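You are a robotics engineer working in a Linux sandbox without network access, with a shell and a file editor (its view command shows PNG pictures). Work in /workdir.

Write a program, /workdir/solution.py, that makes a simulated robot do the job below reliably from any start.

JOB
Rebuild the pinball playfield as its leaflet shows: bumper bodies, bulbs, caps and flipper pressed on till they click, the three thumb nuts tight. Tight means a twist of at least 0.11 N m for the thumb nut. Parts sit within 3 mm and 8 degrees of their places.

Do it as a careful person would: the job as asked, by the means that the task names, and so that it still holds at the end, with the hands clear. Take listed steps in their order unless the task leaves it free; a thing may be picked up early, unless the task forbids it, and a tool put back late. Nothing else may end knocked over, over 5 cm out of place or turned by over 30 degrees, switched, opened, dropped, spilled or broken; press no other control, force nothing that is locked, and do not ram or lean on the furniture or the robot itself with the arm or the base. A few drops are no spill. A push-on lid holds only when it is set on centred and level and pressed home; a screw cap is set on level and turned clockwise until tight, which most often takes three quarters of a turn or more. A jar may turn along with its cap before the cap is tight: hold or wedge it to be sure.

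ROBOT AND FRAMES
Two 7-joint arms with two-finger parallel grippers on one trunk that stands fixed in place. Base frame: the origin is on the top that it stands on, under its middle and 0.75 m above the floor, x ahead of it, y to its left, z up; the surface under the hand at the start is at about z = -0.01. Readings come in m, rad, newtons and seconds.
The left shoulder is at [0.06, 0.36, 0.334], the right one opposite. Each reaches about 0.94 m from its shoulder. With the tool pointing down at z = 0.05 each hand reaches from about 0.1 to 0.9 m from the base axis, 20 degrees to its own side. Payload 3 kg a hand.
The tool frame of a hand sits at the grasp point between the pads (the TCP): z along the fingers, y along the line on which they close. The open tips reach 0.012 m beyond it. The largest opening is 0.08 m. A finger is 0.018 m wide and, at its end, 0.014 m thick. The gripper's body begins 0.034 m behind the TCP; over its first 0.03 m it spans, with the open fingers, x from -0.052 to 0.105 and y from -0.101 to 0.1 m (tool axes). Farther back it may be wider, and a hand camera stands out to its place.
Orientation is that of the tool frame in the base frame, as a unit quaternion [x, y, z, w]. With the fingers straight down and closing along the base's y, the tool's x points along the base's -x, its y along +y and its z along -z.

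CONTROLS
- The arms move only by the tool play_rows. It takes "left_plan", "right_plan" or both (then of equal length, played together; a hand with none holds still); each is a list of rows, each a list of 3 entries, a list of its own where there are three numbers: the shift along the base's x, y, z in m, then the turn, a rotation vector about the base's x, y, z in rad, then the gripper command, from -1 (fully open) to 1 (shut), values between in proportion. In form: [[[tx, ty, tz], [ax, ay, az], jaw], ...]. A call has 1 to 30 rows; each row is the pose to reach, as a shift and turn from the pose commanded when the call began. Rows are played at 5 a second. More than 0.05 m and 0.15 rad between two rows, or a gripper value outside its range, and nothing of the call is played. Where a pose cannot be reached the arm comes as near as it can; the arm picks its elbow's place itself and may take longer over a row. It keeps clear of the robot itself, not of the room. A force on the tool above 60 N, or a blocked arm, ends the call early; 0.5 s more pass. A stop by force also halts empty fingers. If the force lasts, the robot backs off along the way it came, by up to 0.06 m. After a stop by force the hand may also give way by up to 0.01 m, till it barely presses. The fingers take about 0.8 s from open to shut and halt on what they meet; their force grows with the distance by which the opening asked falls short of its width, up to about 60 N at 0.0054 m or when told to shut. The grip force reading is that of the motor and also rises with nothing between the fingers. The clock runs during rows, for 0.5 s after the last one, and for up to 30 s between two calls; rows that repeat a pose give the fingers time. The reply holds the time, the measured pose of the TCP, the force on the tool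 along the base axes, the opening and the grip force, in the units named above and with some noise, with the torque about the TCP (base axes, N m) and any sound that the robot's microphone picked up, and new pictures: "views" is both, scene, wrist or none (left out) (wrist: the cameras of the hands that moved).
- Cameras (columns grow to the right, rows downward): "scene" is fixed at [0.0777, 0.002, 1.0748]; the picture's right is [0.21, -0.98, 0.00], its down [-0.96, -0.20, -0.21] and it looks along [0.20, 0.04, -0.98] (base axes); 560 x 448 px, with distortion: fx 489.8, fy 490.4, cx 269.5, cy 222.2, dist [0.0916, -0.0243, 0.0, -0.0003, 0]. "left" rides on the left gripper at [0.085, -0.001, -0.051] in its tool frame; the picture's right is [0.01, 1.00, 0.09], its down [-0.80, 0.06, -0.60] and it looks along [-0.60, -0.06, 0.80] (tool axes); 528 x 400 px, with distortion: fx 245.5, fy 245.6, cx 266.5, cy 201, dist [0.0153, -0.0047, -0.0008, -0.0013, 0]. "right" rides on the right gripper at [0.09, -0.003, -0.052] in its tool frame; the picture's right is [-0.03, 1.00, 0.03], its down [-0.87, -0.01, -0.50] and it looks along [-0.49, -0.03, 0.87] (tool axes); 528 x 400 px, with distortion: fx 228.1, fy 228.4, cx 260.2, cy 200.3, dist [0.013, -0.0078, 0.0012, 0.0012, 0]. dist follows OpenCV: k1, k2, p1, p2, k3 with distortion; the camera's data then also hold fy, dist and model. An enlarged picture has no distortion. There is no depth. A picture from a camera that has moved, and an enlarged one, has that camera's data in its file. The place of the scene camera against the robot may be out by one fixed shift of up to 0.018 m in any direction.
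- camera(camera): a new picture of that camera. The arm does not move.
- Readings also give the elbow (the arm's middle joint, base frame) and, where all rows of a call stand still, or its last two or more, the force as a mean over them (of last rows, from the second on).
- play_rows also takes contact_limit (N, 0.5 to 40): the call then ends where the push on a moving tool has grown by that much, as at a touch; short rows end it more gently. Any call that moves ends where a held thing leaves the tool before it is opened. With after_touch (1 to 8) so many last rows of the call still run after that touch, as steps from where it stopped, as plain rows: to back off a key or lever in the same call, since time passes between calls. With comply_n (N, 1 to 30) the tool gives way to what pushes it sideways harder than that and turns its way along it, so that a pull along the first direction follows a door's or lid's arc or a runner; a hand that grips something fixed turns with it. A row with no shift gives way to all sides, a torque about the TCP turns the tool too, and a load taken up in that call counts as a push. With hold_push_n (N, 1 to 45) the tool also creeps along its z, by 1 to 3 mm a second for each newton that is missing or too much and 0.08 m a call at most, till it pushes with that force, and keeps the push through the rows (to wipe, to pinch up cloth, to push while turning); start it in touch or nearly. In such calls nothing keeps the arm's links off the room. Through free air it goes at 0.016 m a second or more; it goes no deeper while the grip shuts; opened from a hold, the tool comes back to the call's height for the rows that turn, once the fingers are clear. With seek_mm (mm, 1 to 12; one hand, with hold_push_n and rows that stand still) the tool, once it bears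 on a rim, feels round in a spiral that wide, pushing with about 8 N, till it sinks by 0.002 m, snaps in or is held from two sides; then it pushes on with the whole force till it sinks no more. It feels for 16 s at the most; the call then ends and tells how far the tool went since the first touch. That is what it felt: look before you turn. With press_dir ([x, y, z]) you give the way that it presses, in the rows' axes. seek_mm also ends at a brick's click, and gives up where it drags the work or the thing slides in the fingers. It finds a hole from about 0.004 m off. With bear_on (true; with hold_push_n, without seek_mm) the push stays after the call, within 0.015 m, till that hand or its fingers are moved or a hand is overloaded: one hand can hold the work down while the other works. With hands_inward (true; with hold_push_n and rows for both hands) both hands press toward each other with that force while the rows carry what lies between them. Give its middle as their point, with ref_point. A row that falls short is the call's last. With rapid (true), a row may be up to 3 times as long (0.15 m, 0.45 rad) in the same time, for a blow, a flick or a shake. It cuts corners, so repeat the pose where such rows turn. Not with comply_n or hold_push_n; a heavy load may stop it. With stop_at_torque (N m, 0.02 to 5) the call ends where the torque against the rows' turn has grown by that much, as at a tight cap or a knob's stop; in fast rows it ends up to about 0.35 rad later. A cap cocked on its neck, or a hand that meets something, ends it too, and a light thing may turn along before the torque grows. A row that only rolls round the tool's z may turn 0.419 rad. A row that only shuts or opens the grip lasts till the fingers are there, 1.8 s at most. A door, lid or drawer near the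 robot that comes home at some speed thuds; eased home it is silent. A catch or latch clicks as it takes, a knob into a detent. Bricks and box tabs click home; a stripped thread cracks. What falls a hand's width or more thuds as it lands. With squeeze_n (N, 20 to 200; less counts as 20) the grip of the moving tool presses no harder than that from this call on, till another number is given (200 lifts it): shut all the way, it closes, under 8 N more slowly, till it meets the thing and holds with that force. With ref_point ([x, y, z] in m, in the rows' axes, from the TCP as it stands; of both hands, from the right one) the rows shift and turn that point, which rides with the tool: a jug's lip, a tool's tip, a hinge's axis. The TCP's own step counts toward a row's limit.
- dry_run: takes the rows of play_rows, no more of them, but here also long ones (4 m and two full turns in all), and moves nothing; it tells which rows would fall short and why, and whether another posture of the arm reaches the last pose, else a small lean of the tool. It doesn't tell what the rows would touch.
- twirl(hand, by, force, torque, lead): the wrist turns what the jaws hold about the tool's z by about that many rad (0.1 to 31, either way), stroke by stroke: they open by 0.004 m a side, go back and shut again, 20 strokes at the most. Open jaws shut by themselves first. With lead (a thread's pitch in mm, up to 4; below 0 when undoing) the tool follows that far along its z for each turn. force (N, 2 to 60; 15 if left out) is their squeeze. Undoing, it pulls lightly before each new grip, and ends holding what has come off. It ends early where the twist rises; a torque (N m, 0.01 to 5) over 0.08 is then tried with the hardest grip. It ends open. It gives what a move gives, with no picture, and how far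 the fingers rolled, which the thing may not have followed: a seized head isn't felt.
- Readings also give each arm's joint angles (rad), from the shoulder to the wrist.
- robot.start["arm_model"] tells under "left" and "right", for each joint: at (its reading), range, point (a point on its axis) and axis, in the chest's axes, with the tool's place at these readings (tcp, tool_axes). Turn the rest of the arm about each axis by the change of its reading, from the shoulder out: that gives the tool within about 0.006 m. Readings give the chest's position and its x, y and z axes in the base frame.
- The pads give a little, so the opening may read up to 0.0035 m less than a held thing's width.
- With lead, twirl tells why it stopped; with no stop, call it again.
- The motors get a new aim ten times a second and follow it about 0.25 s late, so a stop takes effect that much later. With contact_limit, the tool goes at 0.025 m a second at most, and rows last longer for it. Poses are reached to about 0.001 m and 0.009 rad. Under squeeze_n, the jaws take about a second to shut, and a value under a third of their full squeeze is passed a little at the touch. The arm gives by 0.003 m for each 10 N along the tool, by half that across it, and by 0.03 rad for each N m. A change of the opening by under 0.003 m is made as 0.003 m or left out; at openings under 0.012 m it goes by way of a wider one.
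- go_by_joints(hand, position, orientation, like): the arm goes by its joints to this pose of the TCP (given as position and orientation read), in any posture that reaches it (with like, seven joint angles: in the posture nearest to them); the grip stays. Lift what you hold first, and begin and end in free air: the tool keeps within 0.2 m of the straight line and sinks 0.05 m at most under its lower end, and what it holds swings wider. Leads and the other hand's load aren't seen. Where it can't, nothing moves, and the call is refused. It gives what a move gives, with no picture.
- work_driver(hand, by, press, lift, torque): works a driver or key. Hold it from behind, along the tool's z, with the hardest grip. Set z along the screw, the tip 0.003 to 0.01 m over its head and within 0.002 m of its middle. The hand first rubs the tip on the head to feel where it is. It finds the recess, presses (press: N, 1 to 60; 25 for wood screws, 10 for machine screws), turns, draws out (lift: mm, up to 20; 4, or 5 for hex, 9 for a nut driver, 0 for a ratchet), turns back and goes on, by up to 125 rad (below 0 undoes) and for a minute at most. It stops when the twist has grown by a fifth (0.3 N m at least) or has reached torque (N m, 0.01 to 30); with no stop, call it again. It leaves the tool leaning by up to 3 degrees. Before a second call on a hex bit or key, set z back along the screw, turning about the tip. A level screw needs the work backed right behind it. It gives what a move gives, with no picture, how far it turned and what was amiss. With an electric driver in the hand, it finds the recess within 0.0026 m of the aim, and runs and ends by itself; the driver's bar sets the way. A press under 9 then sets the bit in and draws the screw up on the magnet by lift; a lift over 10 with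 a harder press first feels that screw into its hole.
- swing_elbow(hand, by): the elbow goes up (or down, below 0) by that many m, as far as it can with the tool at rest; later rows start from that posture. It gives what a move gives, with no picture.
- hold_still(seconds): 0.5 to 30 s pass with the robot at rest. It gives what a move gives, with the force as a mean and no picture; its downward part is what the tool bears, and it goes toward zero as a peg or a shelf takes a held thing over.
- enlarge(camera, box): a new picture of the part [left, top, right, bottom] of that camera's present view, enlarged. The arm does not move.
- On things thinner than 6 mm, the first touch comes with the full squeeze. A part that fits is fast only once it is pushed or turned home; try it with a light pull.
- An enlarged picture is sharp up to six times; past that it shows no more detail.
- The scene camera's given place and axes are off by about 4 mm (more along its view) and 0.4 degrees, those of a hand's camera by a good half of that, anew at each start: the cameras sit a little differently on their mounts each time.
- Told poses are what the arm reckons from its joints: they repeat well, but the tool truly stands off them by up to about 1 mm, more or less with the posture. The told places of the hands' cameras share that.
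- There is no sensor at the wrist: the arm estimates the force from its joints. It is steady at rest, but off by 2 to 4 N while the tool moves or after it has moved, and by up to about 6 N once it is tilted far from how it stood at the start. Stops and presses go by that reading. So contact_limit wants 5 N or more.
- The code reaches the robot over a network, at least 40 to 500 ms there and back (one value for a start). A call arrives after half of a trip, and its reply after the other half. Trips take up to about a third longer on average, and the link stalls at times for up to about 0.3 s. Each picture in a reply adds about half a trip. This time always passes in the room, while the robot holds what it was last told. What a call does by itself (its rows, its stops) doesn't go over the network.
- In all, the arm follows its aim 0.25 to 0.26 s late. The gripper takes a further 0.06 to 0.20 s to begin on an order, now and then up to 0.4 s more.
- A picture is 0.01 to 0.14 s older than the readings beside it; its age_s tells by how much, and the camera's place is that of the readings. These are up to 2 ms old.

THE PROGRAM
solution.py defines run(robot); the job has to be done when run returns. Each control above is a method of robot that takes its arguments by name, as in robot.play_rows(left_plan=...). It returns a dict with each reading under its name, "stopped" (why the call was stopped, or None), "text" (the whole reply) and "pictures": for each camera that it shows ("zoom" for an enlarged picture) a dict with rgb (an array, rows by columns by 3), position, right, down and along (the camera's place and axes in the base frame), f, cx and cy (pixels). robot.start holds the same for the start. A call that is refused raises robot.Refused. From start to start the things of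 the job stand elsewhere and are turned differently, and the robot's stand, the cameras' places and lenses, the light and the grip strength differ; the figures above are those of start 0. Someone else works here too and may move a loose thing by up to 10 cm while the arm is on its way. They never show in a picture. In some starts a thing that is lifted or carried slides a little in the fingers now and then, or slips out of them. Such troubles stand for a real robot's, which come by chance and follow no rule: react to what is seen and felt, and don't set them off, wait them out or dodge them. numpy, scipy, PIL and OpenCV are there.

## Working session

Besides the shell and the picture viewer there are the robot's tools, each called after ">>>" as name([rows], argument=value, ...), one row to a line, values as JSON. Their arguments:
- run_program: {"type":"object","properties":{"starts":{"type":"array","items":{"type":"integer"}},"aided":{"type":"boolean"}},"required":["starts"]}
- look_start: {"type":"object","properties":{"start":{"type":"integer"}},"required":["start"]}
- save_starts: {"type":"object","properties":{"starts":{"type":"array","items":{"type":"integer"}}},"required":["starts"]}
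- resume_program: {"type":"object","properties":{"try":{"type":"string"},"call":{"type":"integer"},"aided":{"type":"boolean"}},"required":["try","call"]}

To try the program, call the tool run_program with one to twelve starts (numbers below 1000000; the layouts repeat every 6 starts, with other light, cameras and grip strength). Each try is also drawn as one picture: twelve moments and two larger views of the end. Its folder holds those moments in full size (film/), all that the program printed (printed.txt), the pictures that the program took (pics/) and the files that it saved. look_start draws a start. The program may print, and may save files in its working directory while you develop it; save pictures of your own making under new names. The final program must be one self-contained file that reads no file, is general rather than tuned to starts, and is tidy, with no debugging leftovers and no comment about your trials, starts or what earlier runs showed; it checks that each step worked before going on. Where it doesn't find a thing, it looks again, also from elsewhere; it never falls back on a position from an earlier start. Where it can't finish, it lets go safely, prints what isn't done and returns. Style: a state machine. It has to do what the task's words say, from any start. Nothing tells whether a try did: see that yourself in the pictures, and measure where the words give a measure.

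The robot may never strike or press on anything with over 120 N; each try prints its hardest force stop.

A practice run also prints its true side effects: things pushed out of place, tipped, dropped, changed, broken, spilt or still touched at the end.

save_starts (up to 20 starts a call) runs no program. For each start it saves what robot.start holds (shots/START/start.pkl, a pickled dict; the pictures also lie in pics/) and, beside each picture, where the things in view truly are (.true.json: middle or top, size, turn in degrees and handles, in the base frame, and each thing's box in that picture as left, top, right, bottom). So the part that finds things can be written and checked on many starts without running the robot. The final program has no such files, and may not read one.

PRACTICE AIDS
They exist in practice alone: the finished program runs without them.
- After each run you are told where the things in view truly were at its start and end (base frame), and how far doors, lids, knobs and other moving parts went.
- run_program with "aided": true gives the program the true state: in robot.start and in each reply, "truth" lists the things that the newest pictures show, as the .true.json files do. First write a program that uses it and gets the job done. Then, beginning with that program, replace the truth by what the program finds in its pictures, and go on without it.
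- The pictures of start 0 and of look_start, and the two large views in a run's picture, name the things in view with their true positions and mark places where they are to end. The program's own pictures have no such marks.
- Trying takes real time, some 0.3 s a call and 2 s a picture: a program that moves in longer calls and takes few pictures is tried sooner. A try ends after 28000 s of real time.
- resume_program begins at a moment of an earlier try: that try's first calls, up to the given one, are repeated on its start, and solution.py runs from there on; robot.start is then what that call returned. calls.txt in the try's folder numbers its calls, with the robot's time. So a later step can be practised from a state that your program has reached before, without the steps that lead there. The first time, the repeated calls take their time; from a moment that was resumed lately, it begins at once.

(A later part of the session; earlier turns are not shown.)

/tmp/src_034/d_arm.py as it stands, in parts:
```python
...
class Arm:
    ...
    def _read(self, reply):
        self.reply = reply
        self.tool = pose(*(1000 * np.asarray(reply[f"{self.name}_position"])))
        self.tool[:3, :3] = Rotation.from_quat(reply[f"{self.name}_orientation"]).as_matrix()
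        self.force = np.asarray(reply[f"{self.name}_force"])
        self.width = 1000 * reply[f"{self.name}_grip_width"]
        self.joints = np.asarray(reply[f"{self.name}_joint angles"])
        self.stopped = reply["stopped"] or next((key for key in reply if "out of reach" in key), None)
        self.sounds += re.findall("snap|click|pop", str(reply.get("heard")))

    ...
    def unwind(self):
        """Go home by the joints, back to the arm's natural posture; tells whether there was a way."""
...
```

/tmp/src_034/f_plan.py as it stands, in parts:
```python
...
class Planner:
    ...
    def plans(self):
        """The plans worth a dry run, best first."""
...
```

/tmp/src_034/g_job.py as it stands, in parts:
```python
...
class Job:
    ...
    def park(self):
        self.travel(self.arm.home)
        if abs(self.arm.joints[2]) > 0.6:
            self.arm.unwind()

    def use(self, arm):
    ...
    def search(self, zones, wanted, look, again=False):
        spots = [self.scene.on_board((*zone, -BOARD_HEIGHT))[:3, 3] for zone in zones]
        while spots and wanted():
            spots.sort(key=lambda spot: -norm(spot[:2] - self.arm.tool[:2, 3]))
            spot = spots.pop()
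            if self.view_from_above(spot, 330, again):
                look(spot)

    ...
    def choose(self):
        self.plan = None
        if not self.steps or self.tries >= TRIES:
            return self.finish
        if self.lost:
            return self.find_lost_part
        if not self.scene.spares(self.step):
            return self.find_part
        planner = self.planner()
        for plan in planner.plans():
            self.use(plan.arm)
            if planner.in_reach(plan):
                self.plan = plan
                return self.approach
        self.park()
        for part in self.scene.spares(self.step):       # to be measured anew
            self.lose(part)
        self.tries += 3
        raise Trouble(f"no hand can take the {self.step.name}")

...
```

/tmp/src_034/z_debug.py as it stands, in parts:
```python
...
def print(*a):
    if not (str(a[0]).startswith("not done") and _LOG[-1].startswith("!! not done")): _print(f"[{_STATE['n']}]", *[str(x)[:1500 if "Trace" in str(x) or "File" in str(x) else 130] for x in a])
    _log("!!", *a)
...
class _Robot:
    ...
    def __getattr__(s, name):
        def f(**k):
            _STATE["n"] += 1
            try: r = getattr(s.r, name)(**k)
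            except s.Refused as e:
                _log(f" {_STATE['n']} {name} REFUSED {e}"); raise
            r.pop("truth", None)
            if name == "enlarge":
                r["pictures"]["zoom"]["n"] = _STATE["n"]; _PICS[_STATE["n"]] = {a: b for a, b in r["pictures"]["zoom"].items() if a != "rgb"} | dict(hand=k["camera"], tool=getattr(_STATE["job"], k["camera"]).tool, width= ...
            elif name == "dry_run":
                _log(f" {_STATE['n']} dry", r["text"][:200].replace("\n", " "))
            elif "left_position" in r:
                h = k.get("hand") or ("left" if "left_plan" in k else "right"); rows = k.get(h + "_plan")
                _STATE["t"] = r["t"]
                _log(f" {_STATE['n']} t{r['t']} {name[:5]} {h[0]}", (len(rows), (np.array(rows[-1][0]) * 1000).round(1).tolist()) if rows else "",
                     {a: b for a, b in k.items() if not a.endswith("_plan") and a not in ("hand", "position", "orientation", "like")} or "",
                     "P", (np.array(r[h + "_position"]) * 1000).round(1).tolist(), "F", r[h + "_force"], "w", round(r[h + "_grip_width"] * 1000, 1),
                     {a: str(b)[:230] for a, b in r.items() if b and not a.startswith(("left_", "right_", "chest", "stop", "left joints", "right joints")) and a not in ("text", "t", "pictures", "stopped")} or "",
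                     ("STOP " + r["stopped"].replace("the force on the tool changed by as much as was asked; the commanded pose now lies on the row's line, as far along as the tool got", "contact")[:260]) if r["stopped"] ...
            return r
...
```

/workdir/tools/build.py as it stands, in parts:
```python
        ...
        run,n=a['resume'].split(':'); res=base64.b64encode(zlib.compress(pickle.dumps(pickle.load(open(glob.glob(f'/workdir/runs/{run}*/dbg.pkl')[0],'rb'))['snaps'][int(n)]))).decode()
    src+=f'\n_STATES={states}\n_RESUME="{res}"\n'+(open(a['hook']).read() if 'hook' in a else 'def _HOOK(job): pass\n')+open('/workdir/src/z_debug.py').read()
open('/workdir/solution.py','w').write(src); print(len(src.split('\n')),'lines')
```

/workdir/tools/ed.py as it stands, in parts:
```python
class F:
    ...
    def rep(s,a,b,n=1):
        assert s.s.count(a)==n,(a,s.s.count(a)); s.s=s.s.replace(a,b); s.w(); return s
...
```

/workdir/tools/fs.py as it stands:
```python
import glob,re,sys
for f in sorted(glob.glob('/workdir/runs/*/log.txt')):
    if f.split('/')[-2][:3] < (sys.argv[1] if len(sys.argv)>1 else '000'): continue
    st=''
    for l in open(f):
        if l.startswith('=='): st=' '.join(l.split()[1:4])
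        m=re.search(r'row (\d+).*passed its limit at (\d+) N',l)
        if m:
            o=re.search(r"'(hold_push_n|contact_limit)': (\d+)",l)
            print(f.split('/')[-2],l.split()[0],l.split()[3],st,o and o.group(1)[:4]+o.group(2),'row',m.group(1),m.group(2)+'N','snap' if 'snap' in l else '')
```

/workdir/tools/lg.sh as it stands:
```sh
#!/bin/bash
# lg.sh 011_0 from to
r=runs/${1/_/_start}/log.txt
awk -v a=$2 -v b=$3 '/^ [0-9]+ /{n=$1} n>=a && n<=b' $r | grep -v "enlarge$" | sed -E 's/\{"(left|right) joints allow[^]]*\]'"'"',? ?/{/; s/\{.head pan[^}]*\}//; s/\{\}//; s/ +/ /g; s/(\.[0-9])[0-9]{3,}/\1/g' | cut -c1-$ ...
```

```bash
cd /workdir/tools && cat > e_.py <<'EOF'
from ed import F
f=F('g_job.py')
f.rep('''        if abs(self.arm.joints[2]) > 0.6:
            self.arm.unwind()
''','''        if self.arm.winding > 0.15:
            self.arm.unwind()
''')
f.rep('''        planner = self.planner()
        for plan in planner.plans():
''','''        if self.arm.winding > 0.8:
            self.park()
        planner = self.planner()
        for plan in planner.plans():
''')
f=F('d_arm.py')
f.rep('''        self.joints = np.asarray(reply[f"{self.name}_joint angles"])
''','''        self.joints = np.asarray(reply[f"{self.name}_joint angles"])
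        self.winding = abs(self.joints[2])      # of the upper arm; far wound, the arm is too stiff to push gently
''')
f=F('z_debug.py')
f.rep('''round(r[h + "_grip_width"] * 1000, 1),''','''round(r[h + "_grip_width"] * 1000, 1), "j%.2f" % r[h + "_joint angles"][2],''')
EOF
python3 e_.py && cd .. && python3 tools/build.py
```

```text
2006 lines
```

>>> run_program(starts=[77,78,79,80,81,82])

```text
start 77: the program ran to its end; ended at 1555 s after 742 calls; force stops 2, the hardest at 60 N; side effects: none; picture: runs/036_start77/film.png
truly, at the start (base frame, m): bumper skirt middle [0.339, 0.216, -0.002], turned -80.0 degrees; bumper ring middle [0.516, -0.202, 0.027], turned -94.0 degrees; bumper skirt middle [0.254, 0.333, -0.002], turned -112.0 degrees; bumper ring middle [0.509, -0.299, 0.027], turned -94.0 degrees; green post middle [0.202, 0.254, 0.004], turned 98.0 degrees; green post middle [0.176, 0.153, 0.004], turned 63.0 degrees; green post middle [0.231, 0.184, 0.004], turned 71.0 degrees; slingshot shield middle [0.302, -0.201, 0.002], turned -89.0 degrees; purple target middle [0.428, -0.293, 0.021], turned -94.0 degrees; red bumper body middle [0.444, 0.23, 0.011], turned 75.0 degrees; white bulb middle [0.437, -0.17, 0.014], turned 86.0 degrees; red bumper cap middle [0.525, 0.203, 0.003], turned 94.0 degrees; blue bumper body middle [0.448, 0.316, 0.011], turned 78.0 degrees; white bulb middle [0.434, -0.218, 0.014], turned 86.0 degrees; blue bumper cap middle [0.535, 0.319, 0.003], turned 89.0 degrees; thumb nut middle [0.262, -0.079, -0.003], turned 59.0 degrees
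truly, at the end (base frame, m): bumper skirt middle [0.436, 0.092, 0.041], turned -94.0 degrees; bumper ring middle [0.439, -0.008, 0.037], turned -94.0 degrees; bumper skirt middle [0.44, -0.007, 0.041], turned -94.0 degrees; bumper ring middle [0.437, 0.091, 0.037], turned -94.0 degrees; green post middle [0.303, -0.054, 0.047], turned 96.0 degrees; green post middle [0.321, -0.096, 0.047], turned 33.0 degrees; slingshot shield middle [0.346, -0.078, 0.063], turned -94.0 degrees; purple target middle [0.453, -0.092, 0.044], turned -96.0 degrees; red bumper body middle [0.436, 0.091, 0.069], turned 74.0 degrees; red bumper cap middle [0.436, 0.091, 0.096], turned 79.0 degrees; blue bumper body middle [0.44, -0.008, 0.069], turned 33.0 degrees; blue bumper cap middle [0.44, -0.008, 0.096], turned 44.0 degrees; thumb nut middle [0.303, -0.055, 0.072], turned 75.0 degrees; thumb nut middle [0.321, -0.096, 0.072], turned 92.0 degrees; thumb nut middle [0.39, -0.101, 0.072], turned 80.0 degrees; white flipper middle [0.319, 0.011, 0.046], turned -94.0 degrees
calls 742 t 1554.4 cpu 70

start 78: the program ran to its end; ended at 1443 s after 733 calls; force stops 0; side effects: none; picture: runs/036_start78/film.png
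truly, at the start (base frame, m): bumper skirt middle [0.358, 0.244, -0.003], turned -80.0 degrees; bumper ring middle [0.52, -0.174, 0.023], turned -93.0 degrees; bumper skirt middle [0.3, 0.359, -0.003], turned -139.0 degrees; bumper ring middle [0.515, -0.26, 0.023], turned -93.0 degrees; green post middle [0.249, 0.134, 0.003], turned 88.0 degrees; green post middle [0.207, 0.061, 0.003], turned 57.0 degrees; slingshot shield middle [0.365, -0.18, 0.002], turned -93.0 degrees; purple target middle [0.444, -0.256, 0.017], turned -93.0 degrees; red bumper body middle [0.451, 0.198, 0.009], turned 68.0 degrees; white bulb middle [0.45, -0.146, 0.012], turned 87.0 degrees; red bumper cap middle [0.54, 0.195, 0.001], turned 77.0 degrees; blue bumper body middle [0.442, 0.298, 0.009], turned 66.0 degrees; white bulb middle [0.447, -0.189, 0.012], turned 87.0 degrees; blue bumper cap middle [0.633, 0.329, 0.001], turned 63.0 degrees; thumb nut middle [0.244, -0.072, -0.003], turned 121.0 degrees; thumb nut middle [0.299, -0.238, -0.003], turned 112.0 degrees
truly, at the end (base frame, m): bumper skirt middle [0.439, 0.115, 0.035], turned -93.0 degrees; bumper ring middle [0.439, 0.115, 0.032], turned -93.0 degrees; bumper skirt middle [0.444, 0.027, 0.035], turned 86.0 degrees; bumper ring middle [0.444, 0.026, 0.032], turned -93.0 degrees; green post middle [0.323, -0.017, 0.041], turned 67.0 degrees; green post middle [0.341, -0.054, 0.041], turned 59.0 degrees; green post middle [0.401, -0.058, 0.041], turned 28.0 degrees; slingshot shield middle [0.361, -0.037, 0.055], turned -93.0 degrees; purple target middle [0.457, -0.049, 0.038], turned -93.0 degrees; red bumper body middle [0.439, 0.115, 0.061], turned 67.0 degrees; red bumper cap middle [0.439, 0.115, 0.085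], turned 62.0 degrees; blue bumper body middle [0.444, 0.026, 0.061], turned 36.0 degrees; blue bumper cap middle [0.444, 0.026, 0.085], turned 17.0 degrees; thumb nut middle [0.34, -0.054, 0.063], turned -176.0 degrees; thumb nut middle [0.323, -0.018, 0.063], turned 149.0 degrees; thumb nut middle [0.401, -0.058, 0.063], turned 160.0 degrees
[111] approach: the skirt is not where it was
[328] press: the bulb did not click
calls 733 t 1443.4 cpu 60

start 79: the program ran to its end; ended at 1561 s after 739 calls; force stops 0; side effects: none; picture: runs/036_start79/film.png
truly, at the start (base frame, m): bumper skirt middle [0.349, 0.254, 0.0], turned -78.0 degrees; bumper ring middle [0.488, -0.178, 0.025], turned -93.0 degrees; bumper skirt middle [0.305, 0.343, 0.0], turned -111.0 degrees; bumper ring middle [0.483, -0.261, 0.025], turned -93.0 degrees; green post middle [0.232, 0.308, 0.006], turned 70.0 degrees; green post middle [0.207, 0.205, 0.006], turned 93.0 degrees; green post middle [0.145, 0.066, 0.006], turned 121.0 degrees; slingshot shield middle [0.313, -0.135, 0.002], turned -102.0 degrees; purple target middle [0.414, -0.257, 0.02], turned -93.0 degrees; red bumper body middle [0.427, 0.22, 0.012], turned 106.0 degrees; white bulb middle [0.42, -0.15, 0.015], turned 87.0 degrees; red bumper cap middle [0.517, 0.236, 0.004], turned 82.0 degrees; blue bumper body middle [0.434, 0.335, 0.012], turned 74.0 degrees; white bulb middle [0.417, -0.192, 0.015], turned 87.0 degrees; blue bumper cap middle [0.587, 0.342, 0.004], turned 87.0 degrees; thumb nut middle [0.246, -0.013, 0.0], turned 123.0 degrees
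truly, at the end (base frame, m): bumper skirt middle [0.411, 0.111, 0.038], turned -94.0 degrees; bumper ring middle [0.411, 0.111, 0.035], turned -93.0 degrees; bumper skirt middle [0.415, 0.025, 0.038], turned -94.0 degrees; bumper ring middle [0.414, 0.025, 0.035], turned -93.0 degrees; green post middle [0.297, -0.018, 0.043], turned 26.0 degrees; slingshot shield middle [0.334, -0.038, 0.057], turned -94.0 degrees; purple target middle [0.427, -0.049, 0.041], turned -93.0 degrees; red bumper body middle [0.41, 0.11, 0.062], turned 88.0 degrees; red bumper cap middle [0.41, 0.11, 0.085], turned 50.0 degrees; blue bumper body middle [0.415, 0.024, 0.062], turned 29.0 degrees; blue bumper cap middle [0.415, 0.024, 0.085], turned 42.0 degrees; thumb nut middle [0.296, -0.018, 0.065], turned 21.0 degrees; thumb nut middle [0.313, -0.054, 0.065], turned 117.0 degrees; thumb nut middle [0.372, -0.057, 0.065], turned -53.0 degrees; white flipper middle [0.31, 0.04, 0.042], turned -93.0 degrees; cream wheel middle [0.342, -0.569, 0.013], turned -81.0 degrees
calls 739 t 1561.1 cpu 61

start 80: the program ran to its end; ended at 1382 s after 699 calls; force stops 0; side effects: none; picture: runs/036_start80/film.png
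truly, at the start (base frame, m): bumper skirt middle [0.267, 0.253, 0.006], turned -59.0 degrees; bumper ring middle [0.534, -0.113, 0.034], turned -79.0 degrees; bumper skirt middle [0.187, 0.358, 0.006], turned -146.0 degrees; bumper ring middle [0.551, -0.206, 0.034], turned -79.0 degrees; green post middle [0.152, 0.215, 0.012], turned 69.0 degrees; green post middle [0.184, 0.076, 0.012], turned 74.0 degrees; green post middle [0.141, 0.116, 0.012], turned 96.0 degrees; slingshot shield middle [0.37, -0.163, 0.011], turned -76.0 degrees; purple target middle [0.474, -0.22, 0.028], turned -79.0 degrees; red bumper body middle [0.355, 0.27, 0.019], turned 117.0 degrees; white bulb middle [0.452, -0.102, 0.022], turned 101.0 degrees; red bumper cap middle [0.444, 0.298, 0.01], turned 95.0 degrees; blue bumper body middle [0.338, 0.378, 0.019], turned 91.0 degrees; white bulb middle [0.461, -0.148, 0.022], turned 101.0 degrees; blue bumper cap middle [0.442, 0.428, 0.01], turned 77.0 degrees; thumb nut middle [0.233, -0.085, 0.005], turned 126.0 degrees
truly, at the end (base frame, m): bumper skirt middle [0.383, 0.15, 0.047], turned -79.0 degrees; bumper ring middle [0.384, 0.15, 0.044], turned -79.0 degrees; bumper skirt middle [0.411, 0.057, 0.047], turned 101.0 degrees; bumper ring middle [0.411, 0.057, 0.044], turned -79.0 degrees; green post middle [0.295, -0.021, 0.054], turned 54.0 degrees; green post middle [0.388, -0.044, 0.054], turned 46.0 degrees; green post middle [0.321, -0.055, 0.054], turned 77.0 degrees; slingshot shield middle [0.341, -0.032, 0.069], turned -79.0 degrees; purple target middle [0.445, -0.02, 0.051], turned -81.0 degrees; red bumper body middle [0.383, 0.15, 0.075], turned 118.0 degrees; red bumper cap middle [0.383, 0.15, 0.101],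 turned 62.0 degrees; blue bumper body middle [0.411, 0.057, 0.075], turned 75.0 degrees; blue bumper cap middle [0.411, 0.057, 0.101], turned 30.0 degrees; thumb nut middle [0.294, -0.021, 0.078], turned 84.0 degrees; thumb nut middle [0.387, -0.043, 0.078], turned 71.0 degrees; thumb nut middle [0.322, -0.056, 0.078], turned 117.0 degrees
calls 699 t 1382.3 cpu 66

start 81: the program ran to its end; ended at 1465 s after 731 calls; force stops 3, the hardest at 60 N; side effects: none; picture: runs/036_start81/film.png
truly, at the start (base frame, m): bumper skirt middle [0.384, 0.201, -0.001], turned -78.0 degrees; bumper ring middle [0.498, -0.227, 0.025], turned -100.0 degrees; bumper skirt middle [0.333, 0.341, -0.001], turned -123.0 degrees; bumper ring middle [0.483, -0.315, 0.025], turned -100.0 degrees; green post middle [0.237, 0.167, 0.005], turned 103.0 degrees; green post middle [0.233, 0.077, 0.005], turned 89.0 degrees; green post middle [0.273, 0.134, 0.005], turned 56.0 degrees; slingshot shield middle [0.339, -0.216, 0.004], turned -100.0 degrees; purple target middle [0.41, -0.302, 0.02], turned -100.0 degrees; red bumper body middle [0.484, 0.203, 0.011], turned 90.0 degrees; white bulb middle [0.429, -0.191, 0.014], turned 80.0 degrees; red bumper cap middle [0.563, 0.157, 0.003], turned 78.0 degrees; blue bumper body middle [0.498, 0.27, 0.011], turned 84.0 degrees; white bulb middle [0.422, -0.235, 0.014], turned 80.0 degrees; blue bumper cap middle [0.602, 0.299, 0.003], turned 105.0 degrees; thumb nut middle [0.188, 0.005, -0.001], turned 90.0 degrees
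truly, at the end (base frame, m): bumper skirt middle [0.449, 0.069, 0.038], turned -99.0 degrees; bumper ring middle [0.45, 0.069, 0.035], turned -99.0 degrees; bumper skirt middle [0.444, -0.021, 0.038], turned -99.0 degrees; bumper ring middle [0.444, -0.021, 0.035], turned -99.0 degrees; green post middle [0.391, -0.102, 0.044], turned 58.0 degrees; green post middle [0.316, -0.053, 0.044], turned 57.0 degrees; slingshot shield middle [0.353, -0.077, 0.059], turned -99.0 degrees; purple target middle [0.449, -0.1, 0.041], turned -100.0 degrees; red bumper body middle [0.449, 0.069, 0.064], turned 90.0 degrees; red bumper cap middle [0.449, 0.069, 0.089], turned 63.0 degrees; blue bumper body middle [0.444, -0.021, 0.064], turned 55.0 degrees; blue bumper cap middle [0.444, -0.021, 0.089], turned 59.0 degrees; thumb nut middle [0.391, -0.102, 0.067], turned -87.0 degrees; thumb nut middle [0.315, -0.052, 0.067], turned -48.0 degrees; thumb nut middle [0.329, -0.091, 0.067], turned -105.0 degrees; white flipper middle [0.336, 0.007, 0.043], turned -100.0 degrees
calls 731 t 1465.2 cpu 61

start 82: the program ran to its end; ended at 1599 s after 699 calls; force stops 0; side effects: none; picture: runs/036_start82/film.png
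truly, at the start (base frame, m): bumper skirt middle [0.331, 0.252, -0.002], turned -63.0 degrees; bumper ring middle [0.506, -0.158, 0.025], turned -91.0 degrees; bumper skirt middle [0.295, 0.397, -0.002], turned -126.0 degrees; bumper ring middle [0.504, -0.248, 0.025], turned -91.0 degrees; green post middle [0.235, 0.284, 0.004], turned 109.0 degrees; green post middle [0.219, 0.109, 0.004], turned 54.0 degrees; green post middle [0.146, 0.111, 0.004], turned 114.0 degrees; slingshot shield middle [0.344, -0.17, 0.003], turned -91.0 degrees; purple target middle [0.429, -0.246, 0.02], turned -91.0 degrees; red bumper body middle [0.415, 0.236, 0.011], turned 84.0 degrees; white bulb middle [0.432, -0.132, 0.014], turned 89.0 degrees; red bumper cap middle [0.491, 0.27, 0.003], turned 97.0 degrees; blue bumper body middle [0.43, 0.36, 0.011], turned 104.0 degrees; white bulb middle [0.431, -0.176, 0.014], turned 89.0 degrees; blue bumper cap middle [0.528, 0.384, 0.003], turned 108.0 degrees; thumb nut middle [0.198, -0.056, -0.002], turned 120.0 degrees
truly, at the end (base frame, m): bumper skirt middle [0.415, 0.129, 0.038], turned -91.0 degrees; bumper ring middle [0.416, 0.129, 0.035], turned -91.0 degrees; bumper skirt middle [0.423, 0.037, 0.038], turned 89.0 degrees; bumper ring middle [0.422, 0.037, 0.035], turned -91.0 degrees; green post middle [0.298, -0.013, 0.044], turned 65.0 degrees; green post middle [0.317, -0.051, 0.044], turned 36.0 degrees; slingshot shield middle [0.339, -0.032, 0.059], turned -91.0 degrees; purple target middle [0.439, -0.041, 0.041], turned -92.0 degrees; red bumper body middle [0.415, 0.129, 0.065], turned 84.0 degrees; red bumper cap middle [0.415, 0.129, 0.09], turned 67.0 degrees; blue bumper body middle [0.423, 0.037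, 0.065], turned 60.0 degrees; blue bumper cap middle [0.423, 0.037, 0.09], turned 63.0 degrees; thumb nut middle [0.317, -0.05, 0.068], turned 161.0 degrees; thumb nut middle [0.298, -0.013, 0.068], turned 111.0 degrees; thumb nut middle [0.381, -0.052, 0.068], turned 120.0 degrees; white flipper middle [0.31, 0.049, 0.043], turned -91.0 degrees
calls 699 t 1599.2 cpu 61
```

```bash
cd /workdir && python3 tools/fs.py 036; python3 - <<'EOF'
import glob,re
for f in sorted(glob.glob('/workdir/runs/036*/log.txt')):
    out=[];seen=False
    for l in open(f):
        if l.startswith('== choose'): seen=False
        if 'go_by' in l: out.append('U' if 'REFUSED' not in l else 'REFUSED')
        m=re.search(r"play_ (\w).*hold_push.* j(-?[\d.]+)",l)
        if m and not seen: seen=True; out.append(m.group(1)+'%.1f'%float(m.group(2)))
    print(f.split('/')[-2][-2:],*out)
EOF
tools/lg.sh 036_78 312 352 170 | grep -v -E "fit#|dry"
```

```text
036_start77 311 l press white bulb hold45 row 3 60N snap
036_start77 588 r sink_in green post cont8 row 8 60N 
036_start81 355 l press white bulb hold45 row 6 60N snap
036_start81 524 r sink_in green post cont8 row 8 60N 
036_start81 576 r sink_in green post cont8 row 4 60N 
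77 U U U r0.4 r1.0 U r0.5 r0.5 r0.7 U l0.5 l0.6 l0.5 l0.3 l0.4 r0.3 l0.2 U r0.2 r0.3 r0.3 r0.8 U l0.6 l0.6 l0.5 l-1.0 U l0.7 U
78 U U U r0.3 U l0.4 l0.6 U r0.4 l0.4 l0.4 l0.4 r0.5 r0.4 l0.4 l0.5 l0.4 l0.4 U r0.3 r0.3 r0.4 l0.5 l0.7 l0.6 l0.4 U
79 U r0.5 r0.5 r0.6 r0.7 r0.5 l0.5 l0.5 l0.7 l0.5 l0.5 r0.3 l0.8 U r0.4 r0.6 r1.2 U l0.4 l0.3 l0.6 l0.7 U r2.5 U r0.8 U
80 U U r0.4 r1.2 U r0.5 r0.6 r0.6 r0.8 r0.6 r0.8 U r0.6 l0.6 l0.5 l0.5 r0.5 r0.5 r0.7 r0.7 U l0.6 l0.6 l0.5 l0.4 U
81 U U U l0.5 U r0.6 r0.7 r0.7 U r0.5 l0.4 l0.4 l0.6 l0.3 l0.4 r0.4 l0.9 U r0.4 r0.4 r0.6 U l0.5 l0.7 l0.4 l0.5 l0.5 U
82 U U U r0.0 U l0.5 l0.8 U r0.5 r0.7 U l0.5 l0.7 l0.7 U l0.5 l0.5 r0.3 l0.1 U r0.3 r0.4 r0.7 U l0.5 l0.6 l0.6 l0.4 U
 312 t414.3 play_ l (1, [0.0, 0.0, 2.5]) P [439.5, 114.9, 95.4] F [-1.4, 2.4, 4.0] w 9.9 j0.41 
 313 t415.4 play_ l (2, [0.0, 0.0, 0.0]) P [439.4, 115.1, 94.0] F [-1.0, 1.3, 2.2] w 27.0 j0.42 
 314 t416.6 play_ l (3, [0.0, 0.0, 25.0]) P [439.3, 115.1, 119.0] F [1.0, 0.5, 1.2] w 27.0 j0.46 
 CAME bulb False [1.] 1.4
== press white bulb at (-75, 42) (after call 315)
 316 t418.4 play_ l (4, [-0.4, -0.4, 9.5]) P [438.3, 114.8, 128.6] F [-1.6, 1.8, -0.9] w 27.0 j0.45 
 317 t419.6 play_ l (1, [0.0, 0.0, 0.0]) P [438.3, 114.8, 128.5] F [-1.6, 1.8, -0.9] w 0.0 j0.45 
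 318 t420.5 play_ l (2, [0.6, -0.1, -16.3]) P [439.1, 114.1, 112.3] F [0.3, -1.6, 1.2] w 0.0 j0.43 
 319 t423.0 play_ l (8, [-0.2, 0.6, -11.1]) {'contact_limit': 6} P [439.6, 114.8, 104.3] F [0.3, -0.1, 1.5] w 0.0 j0.41 STOP stopped in row 8 (left hand): contact
 320 t425.1 play_ l (8, [0.0, 0.0, 0.0]) {'hold_push_n': 12, 'press_dir': [-0.0, 0.0, -1.0]} P [440.0, 114.4, 104.0] F [-1.7, 1.7, 12.0] w 0.0 j0.41 
 321 t427.3 play_ l (8, [0.0, 0.0, 0.0]) {'hold_push_n': 28, 'press_dir': [-0.1, 0.1, -0.9]} P [440.6, 113.6, 103.4] F [-0.5, 1.8, 28.5] w 0.0 j0.41 
 322 t429.5 play_ l (8, [0.0, 0.0, 0.0]) {'hold_push_n': 45, 'press_dir': [-0.1, 0.1, -0.9]} P [440.8, 113.4, 103.0] F [-1.5, 2.3, 46.7] w 0.0 j0.41 
 323 t431.1 play_ l (5, [0.0, 0.0, -3.0]) P [440.7, 113.3, 102.9] F [-6.5, 3.6, 56.1] w 0.0 j0.41 
 324 t432.4 play_ l (4, [0.0, 0.0, 15.6]) P [438.2, 115.4, 103.8] F [2.2, -0.5, 16.5] w 0.0 j0.41 
 325 t433.2 play_ l (1, [0.0, 0.0, 3.8]) P [438.1, 115.6, 104.0] F [1.9, -0.5, 9.4] w 0.0 j0.41 
 326 t434.0 play_ l (1, [0.0, 0.0, 1.6]) P [437.3, 116.4, 104.4] F [1.0, -0.9, 4.5] w 0.0 j0.42 
 327 t435.1 play_ l (3, [0.0, 0.0, 20.0]) P [435.8, 116.6, 121.7] F [0.5, -1.1, 1.3] w 0.0 j0.45 
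 328 t436.3 play_ l (1, [0.0, 0.0, 0.0]) P [435.8, 116.6, 121.7] F [0.5, -1.2, 1.2] w 26.1 j0.45 
!! press: the bulb did not click
== recover white bulb at (-75, 42) (after call 328)
 329 t437.1 play_ l (1, [0.0, 0.0, 6.8]) P [435.9, 116.7, 128.7] F [1.3, -0.2, 0.5] w 26.1 j0.45 
== look_again white bulb at (-75, 42) (after call 329)
 331 t439.6 play_ l (6, [34.0, -19.0, 113.1]) P [470.4, 98.4, 242.2] F [0.1, 0.5, -1.4] w 80.0 j0.47 
== choose white bulb at (-75, 42) (after call 332)
 333 t443.5 play_ l (15, [-29.7, 439.0, 117.8]) P [440.9, 537.0, 359.9] F [-0.7, 0.7, -0.6] w 80.0 j-0.05 
 plan 1.3 right MOUNT [439.19 113.98 94.27 86.89 0.04 0.01] [438.83 114.54 93.68 86.9 -0. 0. ] cpu 0.1
== approach white bulb at (-75, 42) (after call 334)
 335 t448.9 play_ r (22, [-1.4, 652.2, -231.3]) P [439.8, 115.0, 128.3] F [0.1, -0.2, 0.5] w 24.6 j0.50 
 337 t450.1 play_ r (2, [-0.8, -0.7, -13.2]) P [439.3, 114.1, 115.3] F [1.4, 1.5, 0.4] w 24.6 j0.48 
 339 t451.1 play_ r (1, [-0.5, -0.7, -7.2]) P [437.9, 113.1, 107.7] F [-0.9, 0.2, -0.7] w 24.6 j0.48 
== press white bulb at (-75, 42) (after call 339)
 340 t452.6 play_ r (4, [0.9, 1.4, 20.8]) P [439.0, 114.4, 128.8] F [0.0, 1.5, 0.5] w 24.6 j0.50 
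 341 t453.7 play_ r (1, [0.0, 0.0, 0.0]) P [439.0, 114.4, 128.8] F [0.3, 1.5, 0.7] w 0.0 j0.50 
 342 t454.7 play_ r (2, [-0.2, 0.1, -16.9]) P [439.2, 115.2, 111.2] F [0.0, 0.7, -0.2] w 0.0 j0.50 
 343 t456.7 play_ r (7, [-0.4, -0.7, -10.3]) {'contact_limit': 6} P [438.7, 114.4, 104.0] F [0.4, 0.1, 0.5] w 0.0 j0.50 STOP stopped in row 7 (right hand): contact
 344 t458.9 play_ r (8, [0.0, 0.0, 0.0]) {'hold_push_n': 12, 'press_dir': [-0.0, -0.0, -1.0]} P [439.1, 114.6, 103.8] F [-0.9, -0.4, 10.7] w 0.0 j0.49 
 345 t461.1 play_ r (8, [0.0, 0.0, 0.0]) {'hold_push_n': 28, 'press_dir': [-0.1, -0.1, -0.9]} P [439.6, 115.2, 103.2] F [-1.1, -0.8, 29.4] w 0.0 j0.49 
 346 t463.2 play_ r (8, [0.0, 0.0, 0.0]) {'hold_push_n': 45, 'press_dir': [-0.1, -0.1, -0.9]} P [439.2, 115.1, 102.4] F [-3.5, -4.0, 46.9] w 0.0 j0.49 {'heard': 'snap'} 
 347 t464.4 play_ r (3, [0.0, 0.0, 12.9]) P [438.2, 114.1, 102.5] F [1.7, 2.9, 21.7] w 0.0 j0.49 
 348 t465.4 play_ r (2, [0.0, 0.0, 5.3]) P [438.1, 113.8, 102.6] F [3.2, 5.7, 11.1] w 0.0 j0.49 
 349 t466.2 play_ r (1, [0.0, 0.0, 2.1]) P [437.7, 113.1, 102.8] F [3.2, 5.9, 6.8] w 0.0 j0.49 
 350 t467.3 play_ r (3, [0.0, 0.0, 20.0]) P [436.1, 110.6, 119.5] F [-0.1, -0.3, 0.3] w 0.0 j0.51 
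 351 t468.5 play_ r (1, [0.0, 0.0, 0.0]) P [436.0, 110.6, 119.4] F [-0.3, 0.2, 1.0] w 26.1 j0.52 
== verify white bulb at (-75, 42) (after call 351)
 seated [ 0.79 -0.35 0.8 0. 0.38 0.63]
== choose white bulb at (17, 52) (after call 352)
```

```bash
cd /workdir && cat src/0_head.py src/a_geom.py src/b_kit.py
```

```text
"""Rebuild the pinball playfield in the order of its leaflet.

The hand cameras find the playfield, are calibrated on its print, and then find the parts by fitting their
shapes to the edges in the pictures. A state machine takes each part through plan, approach, grip, carry,
align, insert, press or tighten, and verify. Lengths are in millimetres and angles in degrees, unless
a name or comment says otherwise.
"""
import itertools
import re
from dataclasses import dataclass, field, replace
from functools import cached_property

import cv2
import numpy as np
from scipy.optimize import least_squares
from scipy.spatial import ConvexHull
from scipy.spatial.transform import Rotation

inv = np.linalg.inv
norm = np.linalg.norm


# ---------------------------------------------------------------------------
# Poses: 4 x 4 matrices, in millimetres and degrees
# ---------------------------------------------------------------------------

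def pose(x=0.0, y=0.0, z=0.0, yaw=0.0, pitch=0.0, roll=0.0):
    """A shift, then turns about z, the new y and the new x."""
    out = np.eye(4)
    out[:3, :3] = Rotation.from_euler("ZYX", [yaw, pitch, roll], degrees=True).as_matrix()
    out[:3, 3] = x, y, z
    return out


def twist(six, about=(0.0, 0.0, 0.0)):
    """The motion by a shift and a rotation vector (rad) round a point."""
    out = np.eye(4)
    out[:3, :3] = Rotation.from_rotvec(six[3:]).as_matrix()
    out[:3, 3] = np.add(six[:3], about) - out[:3, :3] @ about
    return out


def apply(frame, points):
    return np.asarray(points, float) @ frame[:3, :3].T + frame[:3, 3]


def turn_between(a, b):
    """The rotation vector (rad) that turns pose a into pose b."""
    return Rotation.from_matrix(b[:3, :3] @ a[:3, :3].T).as_rotvec()


def yaw_of(frame):
    return np.degrees(np.arctan2(frame[1, 0], frame[0, 0]))


def fallen(frame):
    """Whether a pose is nearer to lying, or to standing on its head, than to upright."""
    return frame[2, 2] < 0.7


def wrap(angle, period=360.0):
    return (angle + period / 2) % period - period / 2


def unit(vectors):
    return vectors / np.maximum(norm(vectors, axis=-1, keepdims=True), 1e-9)


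# ---------------------------------------------------------------------------
# Shapes
# ---------------------------------------------------------------------------

def polygon(corners, z):
    return np.array([(x, y, z) for x, y in corners], float)


def circle(r, z, x=0.0, y=0.0, sides=36):
    a = np.arange(sides) * 2 * np.pi / sides
    return polygon(zip(x + r * np.cos(a), y + r * np.sin(a)), z)


def rect(w, d, z, x=0.0, y=0.0):
    return polygon([(x + i * w / 2, y + j * d / 2) for i, j in ((-1, -1), (1, -1), (1, 1), (-1, 1))], z)


def lathe(*profile, at=(0.0, 0.0)):
    """A solid is a stack of rings; this one is turned from (radius, height) pairs."""
    return [circle(r, z, *at) for r, z in profile]


def block(w, d, bottom, top, at=(0.0, 0.0)):
    return [rect(w, d, bottom, *at), rect(w, d, top, *at)]


def mark(line, normal=(0, 0, 1), closed=True):
    """A line printed on a face."""
    return (np.vstack([line, line[:1]]) if closed else line), normal


class Shape:
    """Solids and printed marks, sampled into the edges that a camera can see."""

    def __init__(self, solids, marks=(), scale=1.0):
        self.solids = [np.array(s) * scale for s in solids]
        self.corners = np.vstack([s.reshape(-1, 3) for s in self.solids])
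        low, high = self.corners.min(0), self.corners.max(0)
        self.centre, self.radius, self.top = (low + high) / 2, (high - low).max() / 2, high[2]
        self.hulls = [np.unique(ConvexHull(s.reshape(-1, 3)).equations.round(3), axis=0) for s in self.solids]
        edges, triangles = [], []
        for rings in self.solids:
            ends = np.repeat(rings[[0, -1]].mean(1, keepdims=True), rings.shape[1], 1)
            a = np.concatenate([ends[:1], rings, ends[1:]])
            b = np.roll(a, -1, 1)
            n = unit(np.cross(b[1:] - a[:-1], a[1:] - b[:-1]))
            edges += [np.stack([a[1:-1], b[1:-1], n[:-1], n[1:]], 2),
                      np.stack([a[1:-2], a[2:-1], n[1:-1], np.roll(n[1:-1], 1, 1)], 2)]
            triangles += [np.stack([a[1:-1], b[1:-1], b[2:]], 2), np.stack([a[:-2], b[1:-1], a[1:-1]], 2)]
        self.triangles = np.vstack([t.reshape(-1, 3, 3) for t in triangles])
        edges = [e.reshape(-1, 4, 3) for e in edges]
        sharp = [(e[:, 2] * e[:, 3]).sum(1) < 0.85 for e in edges]
        for line, normal in marks:
            n = np.tile(normal, (len(line) - 1, 1))
            edges.append(np.stack([line[:-1] * scale, line[1:] * scale, n, n], 1))
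            sharp.append(np.ones(len(n), bool))
        a, b, left, right = np.vstack(edges).transpose(1, 0, 2)
        lengths = norm(b - a, axis=1)
        ends = np.cumsum(lengths)
        along = np.arange(0, ends[-1], self.radius ** 0.5 / 3.5)[1:]
        i = np.searchsorted(ends, along)
        self.points = b[i] + (a - b)[i] * ((ends[i] - along) / lengths[i])[:, None]
        self.tangents, self.sides, self.sharp = unit(b - a)[i], (left[i], right[i]), np.concatenate(sharp)[i]

    def resting(self, point, turn, lie=(0, 0)):
        """The pose with the middle over a point and the lowest corner level with it.

        The lie tells what points up before the turn: by its angle from the shape's z, and round it.
        """
        frame = turn @ pose(pitch=-lie[0]) @ pose(yaw=-lie[1])
        x, y, _ = apply(frame, self.centre)
        return pose(*np.subtract(point, (x, y, apply(frame, self.corners)[:, 2].min()))) @ frame

    def visible(self, frame, eye, blockers=()):
        """Which edge points show from the eye; blockers are (shape, pose) pairs."""
        local = apply(inv(frame), eye)
        sight = unit(local - self.points)
        left, right = ((n * sight).sum(1) for n in self.sides)
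        i = np.flatnonzero((left * right < 0) | (self.sharp & (np.maximum(left, right) > 0.1)))
        a, b, c = (self.triangles - local).transpose(1, 0, 2)
        volume = (a * np.cross(b, c)).sum(1)
        front = volume < -1e-3
        rays = self.points[i] + 0.05 * (self.sides[0][i] + self.sides[1][i]) - local
        u, v, w = (rays @ (np.cross(p, q)[front] / volume[front, None]).T for p, q in ((b, c), (c, a), (a, b)))
        i = i[~((u >= 0) & (v >= 0) & (w >= 0) & (u + v + w > 1 + 0.5 / norm(local))).any(1)]
        return i[~hidden(apply(frame, self.points[i]), eye, blockers)]


def hidden(points, eye, blockers):
    """Which of the points lie behind one of the blockers, as seen from the eye."""
    out = np.zeros(len(points), bool)
    for shape, frame in blockers:
        local = apply(inv(frame), eye)
        rays = apply(inv(frame), points) - local
        near = np.flatnonzero(norm(np.cross(unit(rays), shape.centre - local), axis=1) < 1.8 * shape.radius)
        for planes in shape.hulls if len(near) else ():
            rate = rays[near] @ planes[:, :3].T + 1e-9
            cut = (0.4 - planes[:, :3] @ local - planes[:, 3]) / rate
            enter, leave = np.where(rate < 0, cut, 0).max(1), np.where(rate > 0, cut, 1).min(1)
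            out[near] |= np.maximum(enter, 0) < np.minimum(leave, 1)
    return out


# ---------------------------------------------------------------------------
# The kit at its nominal size; the true size is measured at each start.
# Playfield frame: from the middle of its top, x to the right, y toward the bumpers.
# ---------------------------------------------------------------------------

BOARD_HEIGHT = 40
HOLLOW = (115, 100, -12)                                # the room under it: half its width and depth, and its top
BUMPERS = {"red": (-75, 42), "blue": (17, 52)}
STUDS = ((107, 12), (107, -52), (70, -72))
SPARE_ROOM = ((-65, -50), (-100, -50), (-70, -68))     # where a part can be set down for a new grip
EDGE_ROOM = ((-120, -60), (-90, -85), (-55, -85))       # and where a leaning hand can hang over the edge
SLOT, SHAFT, FLIPPER_YAW = (95, 70), (26, -56), 200


def bat(grow, z, at=(0, 0)):
    """The flipper's outline round its pivot."""
    a = np.arccos(5.5 / 46)
    ends = ((46, 5.5 + grow, np.linspace(-a, a, 9)), (0, 11 + grow, np.linspace(a, 2 * np.pi - a, 15)))
    line = polygon([(x + r * np.cos(t), r * np.sin(t)) for x, r, arc in ends for t in arc], z)
    return apply(pose(*at, yaw=FLIPPER_YAW), line)


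def wave(level, height, length, crest, spans):
    lines = [np.arange(*span, 2.0) for span in spans]
    return [mark(np.c_[x, level + height * np.cos(2 * np.pi * (x - crest) / length), 0 * x], closed=False)
            for x in lines]


def playfield():
    solids = [block(270, 200, -12, 0), block(8.1, 8.1, 0, 11.8, SHAFT) + [rect(5.7, 5.7, 13, *SHAFT)]]
    lines = [rect(36.4, 18.5, 0, *SLOT), rect(16.8, 6.55, 0, *SLOT), bat(2.25, 0, SHAFT), bat(4, 0, SHAFT)]
    for x, y in BUMPERS.values():
        solids += [block(16.9, 12.3, 0, 11.3, (x, y)), lathe((6, 11.3), (6, 47), (5, 48), at=(x, y))]
        lines += [circle(r, 0, x + 0.1, y - 0.15, 72) for r in (41.2, 37.9, 26.15)]
        lines += [circle(3, 0, x - 21.5, y), circle(3, 0, x + 21.5, y), circle(3.2, 48, x, y)]
    for at in STUDS:
        solids.append(lathe((2.3, 0), (2.3, 26), (2.7, 27.5), (2.7, 35), (1.9, 36), at=at))
        lines.append(circle(9.15, 0, *at))
    lines += [circle(r, 0, x, -52) for x in (-111.85, -83.9, -55.95) for r in (11.5, 10.15)]
    waves = (wave(0.05, 5.95, 89.92, 22.5, [(-134, -84), (-60, 99)])
             + wave(-31.93, 4.98, 67.46, 23.62, [(-50, 134)])
             + wave(-71.79, 3.97, 53.98, -51.24, [(-134, -30), (20, 60), (80, 134)]))
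    return solids, [mark(line) for line in lines] + waves


TRAY = [block(170, 60, 0, 56, (0, 75)), block(170, 32, 0, 18), block(170, 40, 0, 5.5, (0, 30)),
        block(59.5, 7.7, 0, 9.7, (-30, -65)), block(59.5, 7.7, 0, 9.7, (-30, -115)),
        block(7.7, 100, 0, 3.7, (-18, -64))]
TRAY_SLOTS = {"ring": ((-45, 75, 56), (45, 75, 56)), "bulb": ((-70, 0, 18), (-25, 0, 18)), "target": ((45, 0, 18),)}
LEAFLET = [[rect(400, 2, z, 0, 0.57 * z) for z in np.linspace(0, 248, 63)]]


@dataclass
class Grip:
    at: tuple           # the point between the finger tips
    width: float
    across: tuple       # the directions along which the fingers may close


@dataclass
class Kind:
    solids: list
    grips: list
    period: int         # the turn after which the part fits its seat again
    entry: float        # how far above its seat the part first meets what guides it
    clicks: bool = False
    hollow: float = 0   # the opening at which the finger tips bear on its top
    waist: tuple = ()   # the heights between which it is gripped when it has fallen over
    lies: tuple = ()    # how it may lie then
    marks: list = field(default_factory=list)


ROUND = 15
ANY_WAY = tuple(range(0, 180, ROUND))
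UNDER = (0, 0, -1)
ON_FOOT, ON_SIDE, ON_HEAD = (0, 0), (90, 0), (180, 0)
SHIELD = ((-28.1, -52.9), (-2.8, -52.9), (28.9, -33.9), (28.9, 53), (9.9, 53), (-28.1, -19.9))
SHIELD_AT = (88, -30)
BOLT = ((15.9, 33.1), (-7.5, -6.3), (0.8, -4), (-2.4, -31), (12.3, 4.5), (4.1, 2.2))

KINDS = {
    "skirt": Kind(
        [lathe((28.9, 0), (28.9, 3.4)), lathe((14.83, 3.4), (14.83, 13.5))],
        [Grip((0, 0, 6.5), 30, ANY_WAY), Grip((0, 0, 8.5), 30, ANY_WAY)], 180, 48,
        marks=[mark(rect(17.8, 13.2, 13.5)), mark(rect(17.8, 13.2, 0), UNDER)]
        + [mark(circle(3.25, z, x), (0, 0, up)) for x in (-21.5, 21.5) for z, up in ((3.4, 1), (0, -1))]),
    "ring": Kind(
        [lathe((16.45, 0), (26.5, 0), (28, 1.5), (28, 7.8), (26.5, 8.7), (16.45, 4), (16.45, 0.1))]
        + [lathe((1, -51.6), (2.3, -49.3), (2.3, 0), at=(x, 0)) for x in (-21.5, 21.5)],
        [Grip((0, 0, 2), 56, ANY_WAY)], 180, 31, waist=(1.5, 7.8), lies=((63, 90), ON_HEAD)),
    "body": Kind(
        [lathe((14.9, 0), (14.9, 22.5)),
         lathe((14.9, 22.5), (24, 29), (24, 37.8), (23, 38.85), (21.45, 38.85), (21.45, 31), (6.43, 29))],
        [Grip((0, 0, 28), 48, ANY_WAY)], ROUND, 34, clicks=True, hollow=32,
        waist=(29, 37.8), lies=((72.6, 0), ON_HEAD),
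        marks=[mark(circle(6.43, 29)), mark(circle(6.43, 0), UNDER)]),
    "bulb": Kind(
        [lathe((1.7, -8.7), (2.94, -7.5), (2.94, 0)),
         lathe((5.9, 0), (5.9, 11.4), (5.4, 13.5), (4.4, 15.2), (2.4, 16.9), (0.1, 17.7))],
        [Grip((0, 0, 7), 12, ANY_WAY)], ROUND, 9, clicks=True, waist=(0, 12), lies=(ON_SIDE,)),
    "cap": Kind(
        [lathe((21, 20), (25, 0), (28, 0), (28, 17.85), (25.5, 23.1))],
        [Grip((0, 0, 7), 56, ANY_WAY)], ROUND, 6, clicks=True, waist=(0, 17.8), lies=(ON_SIDE, ON_HEAD),
        marks=[mark(circle(22.25, 23.1)), mark(circle(6, 23.1))]),
    "target": Kind(
        [block(27.6, 9.8, 0, 31.3), block(16.2, 6.1, -11, 0)],
        [Grip((0, 0, 15), 10, (90,)), Grip((0, 0, 23), 10, (90,)), Grip((0, 0, 23), 28, (0,))], 180, 11,
        waist=(10, 31), lies=((90, 90), ON_SIDE, ON_HEAD),
        marks=[mark(apply(pose(0, 4.95 * side, 15.6, roll=90), circle(r, 0)), (0, side, 0))
               for r in (11.95, 8.5, 4.55) for side in (-1, 1)]),
    "flipper": Kind(
        [[bat(grow, z) for grow, z in ((0.3, 0), (0.3, 13.7), (0.45, 13.71), (0.45, 19), (0.3, 19.01), (0.3, 21.3))]],
        [Grip((-19, -6.9, 8), 63.5, (20,)), Grip((-2, -0.7, 8), 23, (110,))], 360, 13, clicks=True,
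        waist=(5, 21), lies=((90, 117), (90, 283), ON_HEAD),
        marks=[mark(rect(8.6, 8.6, 0), UNDER)]),
    "post": Kind(
        [lathe((8, 0), (8, 3.1), (6.4, 13.85), (8.36, 16.9), (6.56, 18.5), (8, 24.2), (8, 26))],
        [Grip((0, 0, 13), 16, ANY_WAY)], ROUND, 36, waist=(15, 26), lies=(ON_SIDE, ON_HEAD),
        marks=[mark(circle(2.8, 26)), mark(circle(3.5, 0), UNDER)]),
    "shield": Kind(
        [[polygon(SHIELD, 0), polygon(SHIELD, 3.7)]],
        [Grip((3.7, -20.8, 0.6), 57, (152.5,)), Grip((0.5, -27, 1.1), 57, (0,))], 360, 10,
        marks=[mark(polygon(BOLT, 3.8))] + [mark(circle(3.16, z, *np.subtract(at, SHIELD_AT)), (0, 0, up))
                                          for at in STUDS for z, up in ((3.7, 1), (0, -1))]),
    "nut": Kind(
        [lathe((7.2, 0), (8.85, 1.6), (8.85, 11), (6.85, 13.1))],
        [Grip((0, 0, 4), 18, ANY_WAY)], ROUND, 7, waist=(1.6, 11), lies=(ON_SIDE, ON_HEAD),
        marks=[mark(circle(2.76, 13.1)), mark(circle(2.76, 0), UNDER)]),
}


@dataclass
class Step:
    name: str
    colour: str
    seat: tuple         # where the part belongs on the playfield

    def __str__(self):
        return f"{self.colour} {self.name} at {self.seat[:2]}"


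LEAFLET_STEPS = (
    [Step("skirt", "yellow", (*at, 0)) for at in BUMPERS.values()]
    + [Step("ring", "chrome", (*at, 25)) for at in BUMPERS.values()]
    + [Step("body", colour, (*at, 14)) for colour, at in BUMPERS.items()]
    + [Step("bulb", "white", (*at, 48.5)) for at in BUMPERS.values()]
    + [Step("cap", colour, (*at, 47.3)) for colour, at in BUMPERS.items()]
    + [Step("target", "purple", (*SLOT, 0)), Step("flipper", "white", (*SHAFT, 1))]
    + [Step("post", "green", (*at, 0)) for at in STUDS]
    + [Step("shield", "orange", (*SHIELD_AT, 26))]
    + [Step("nut", "brass", (*at, 30)) for at in STUDS])
```

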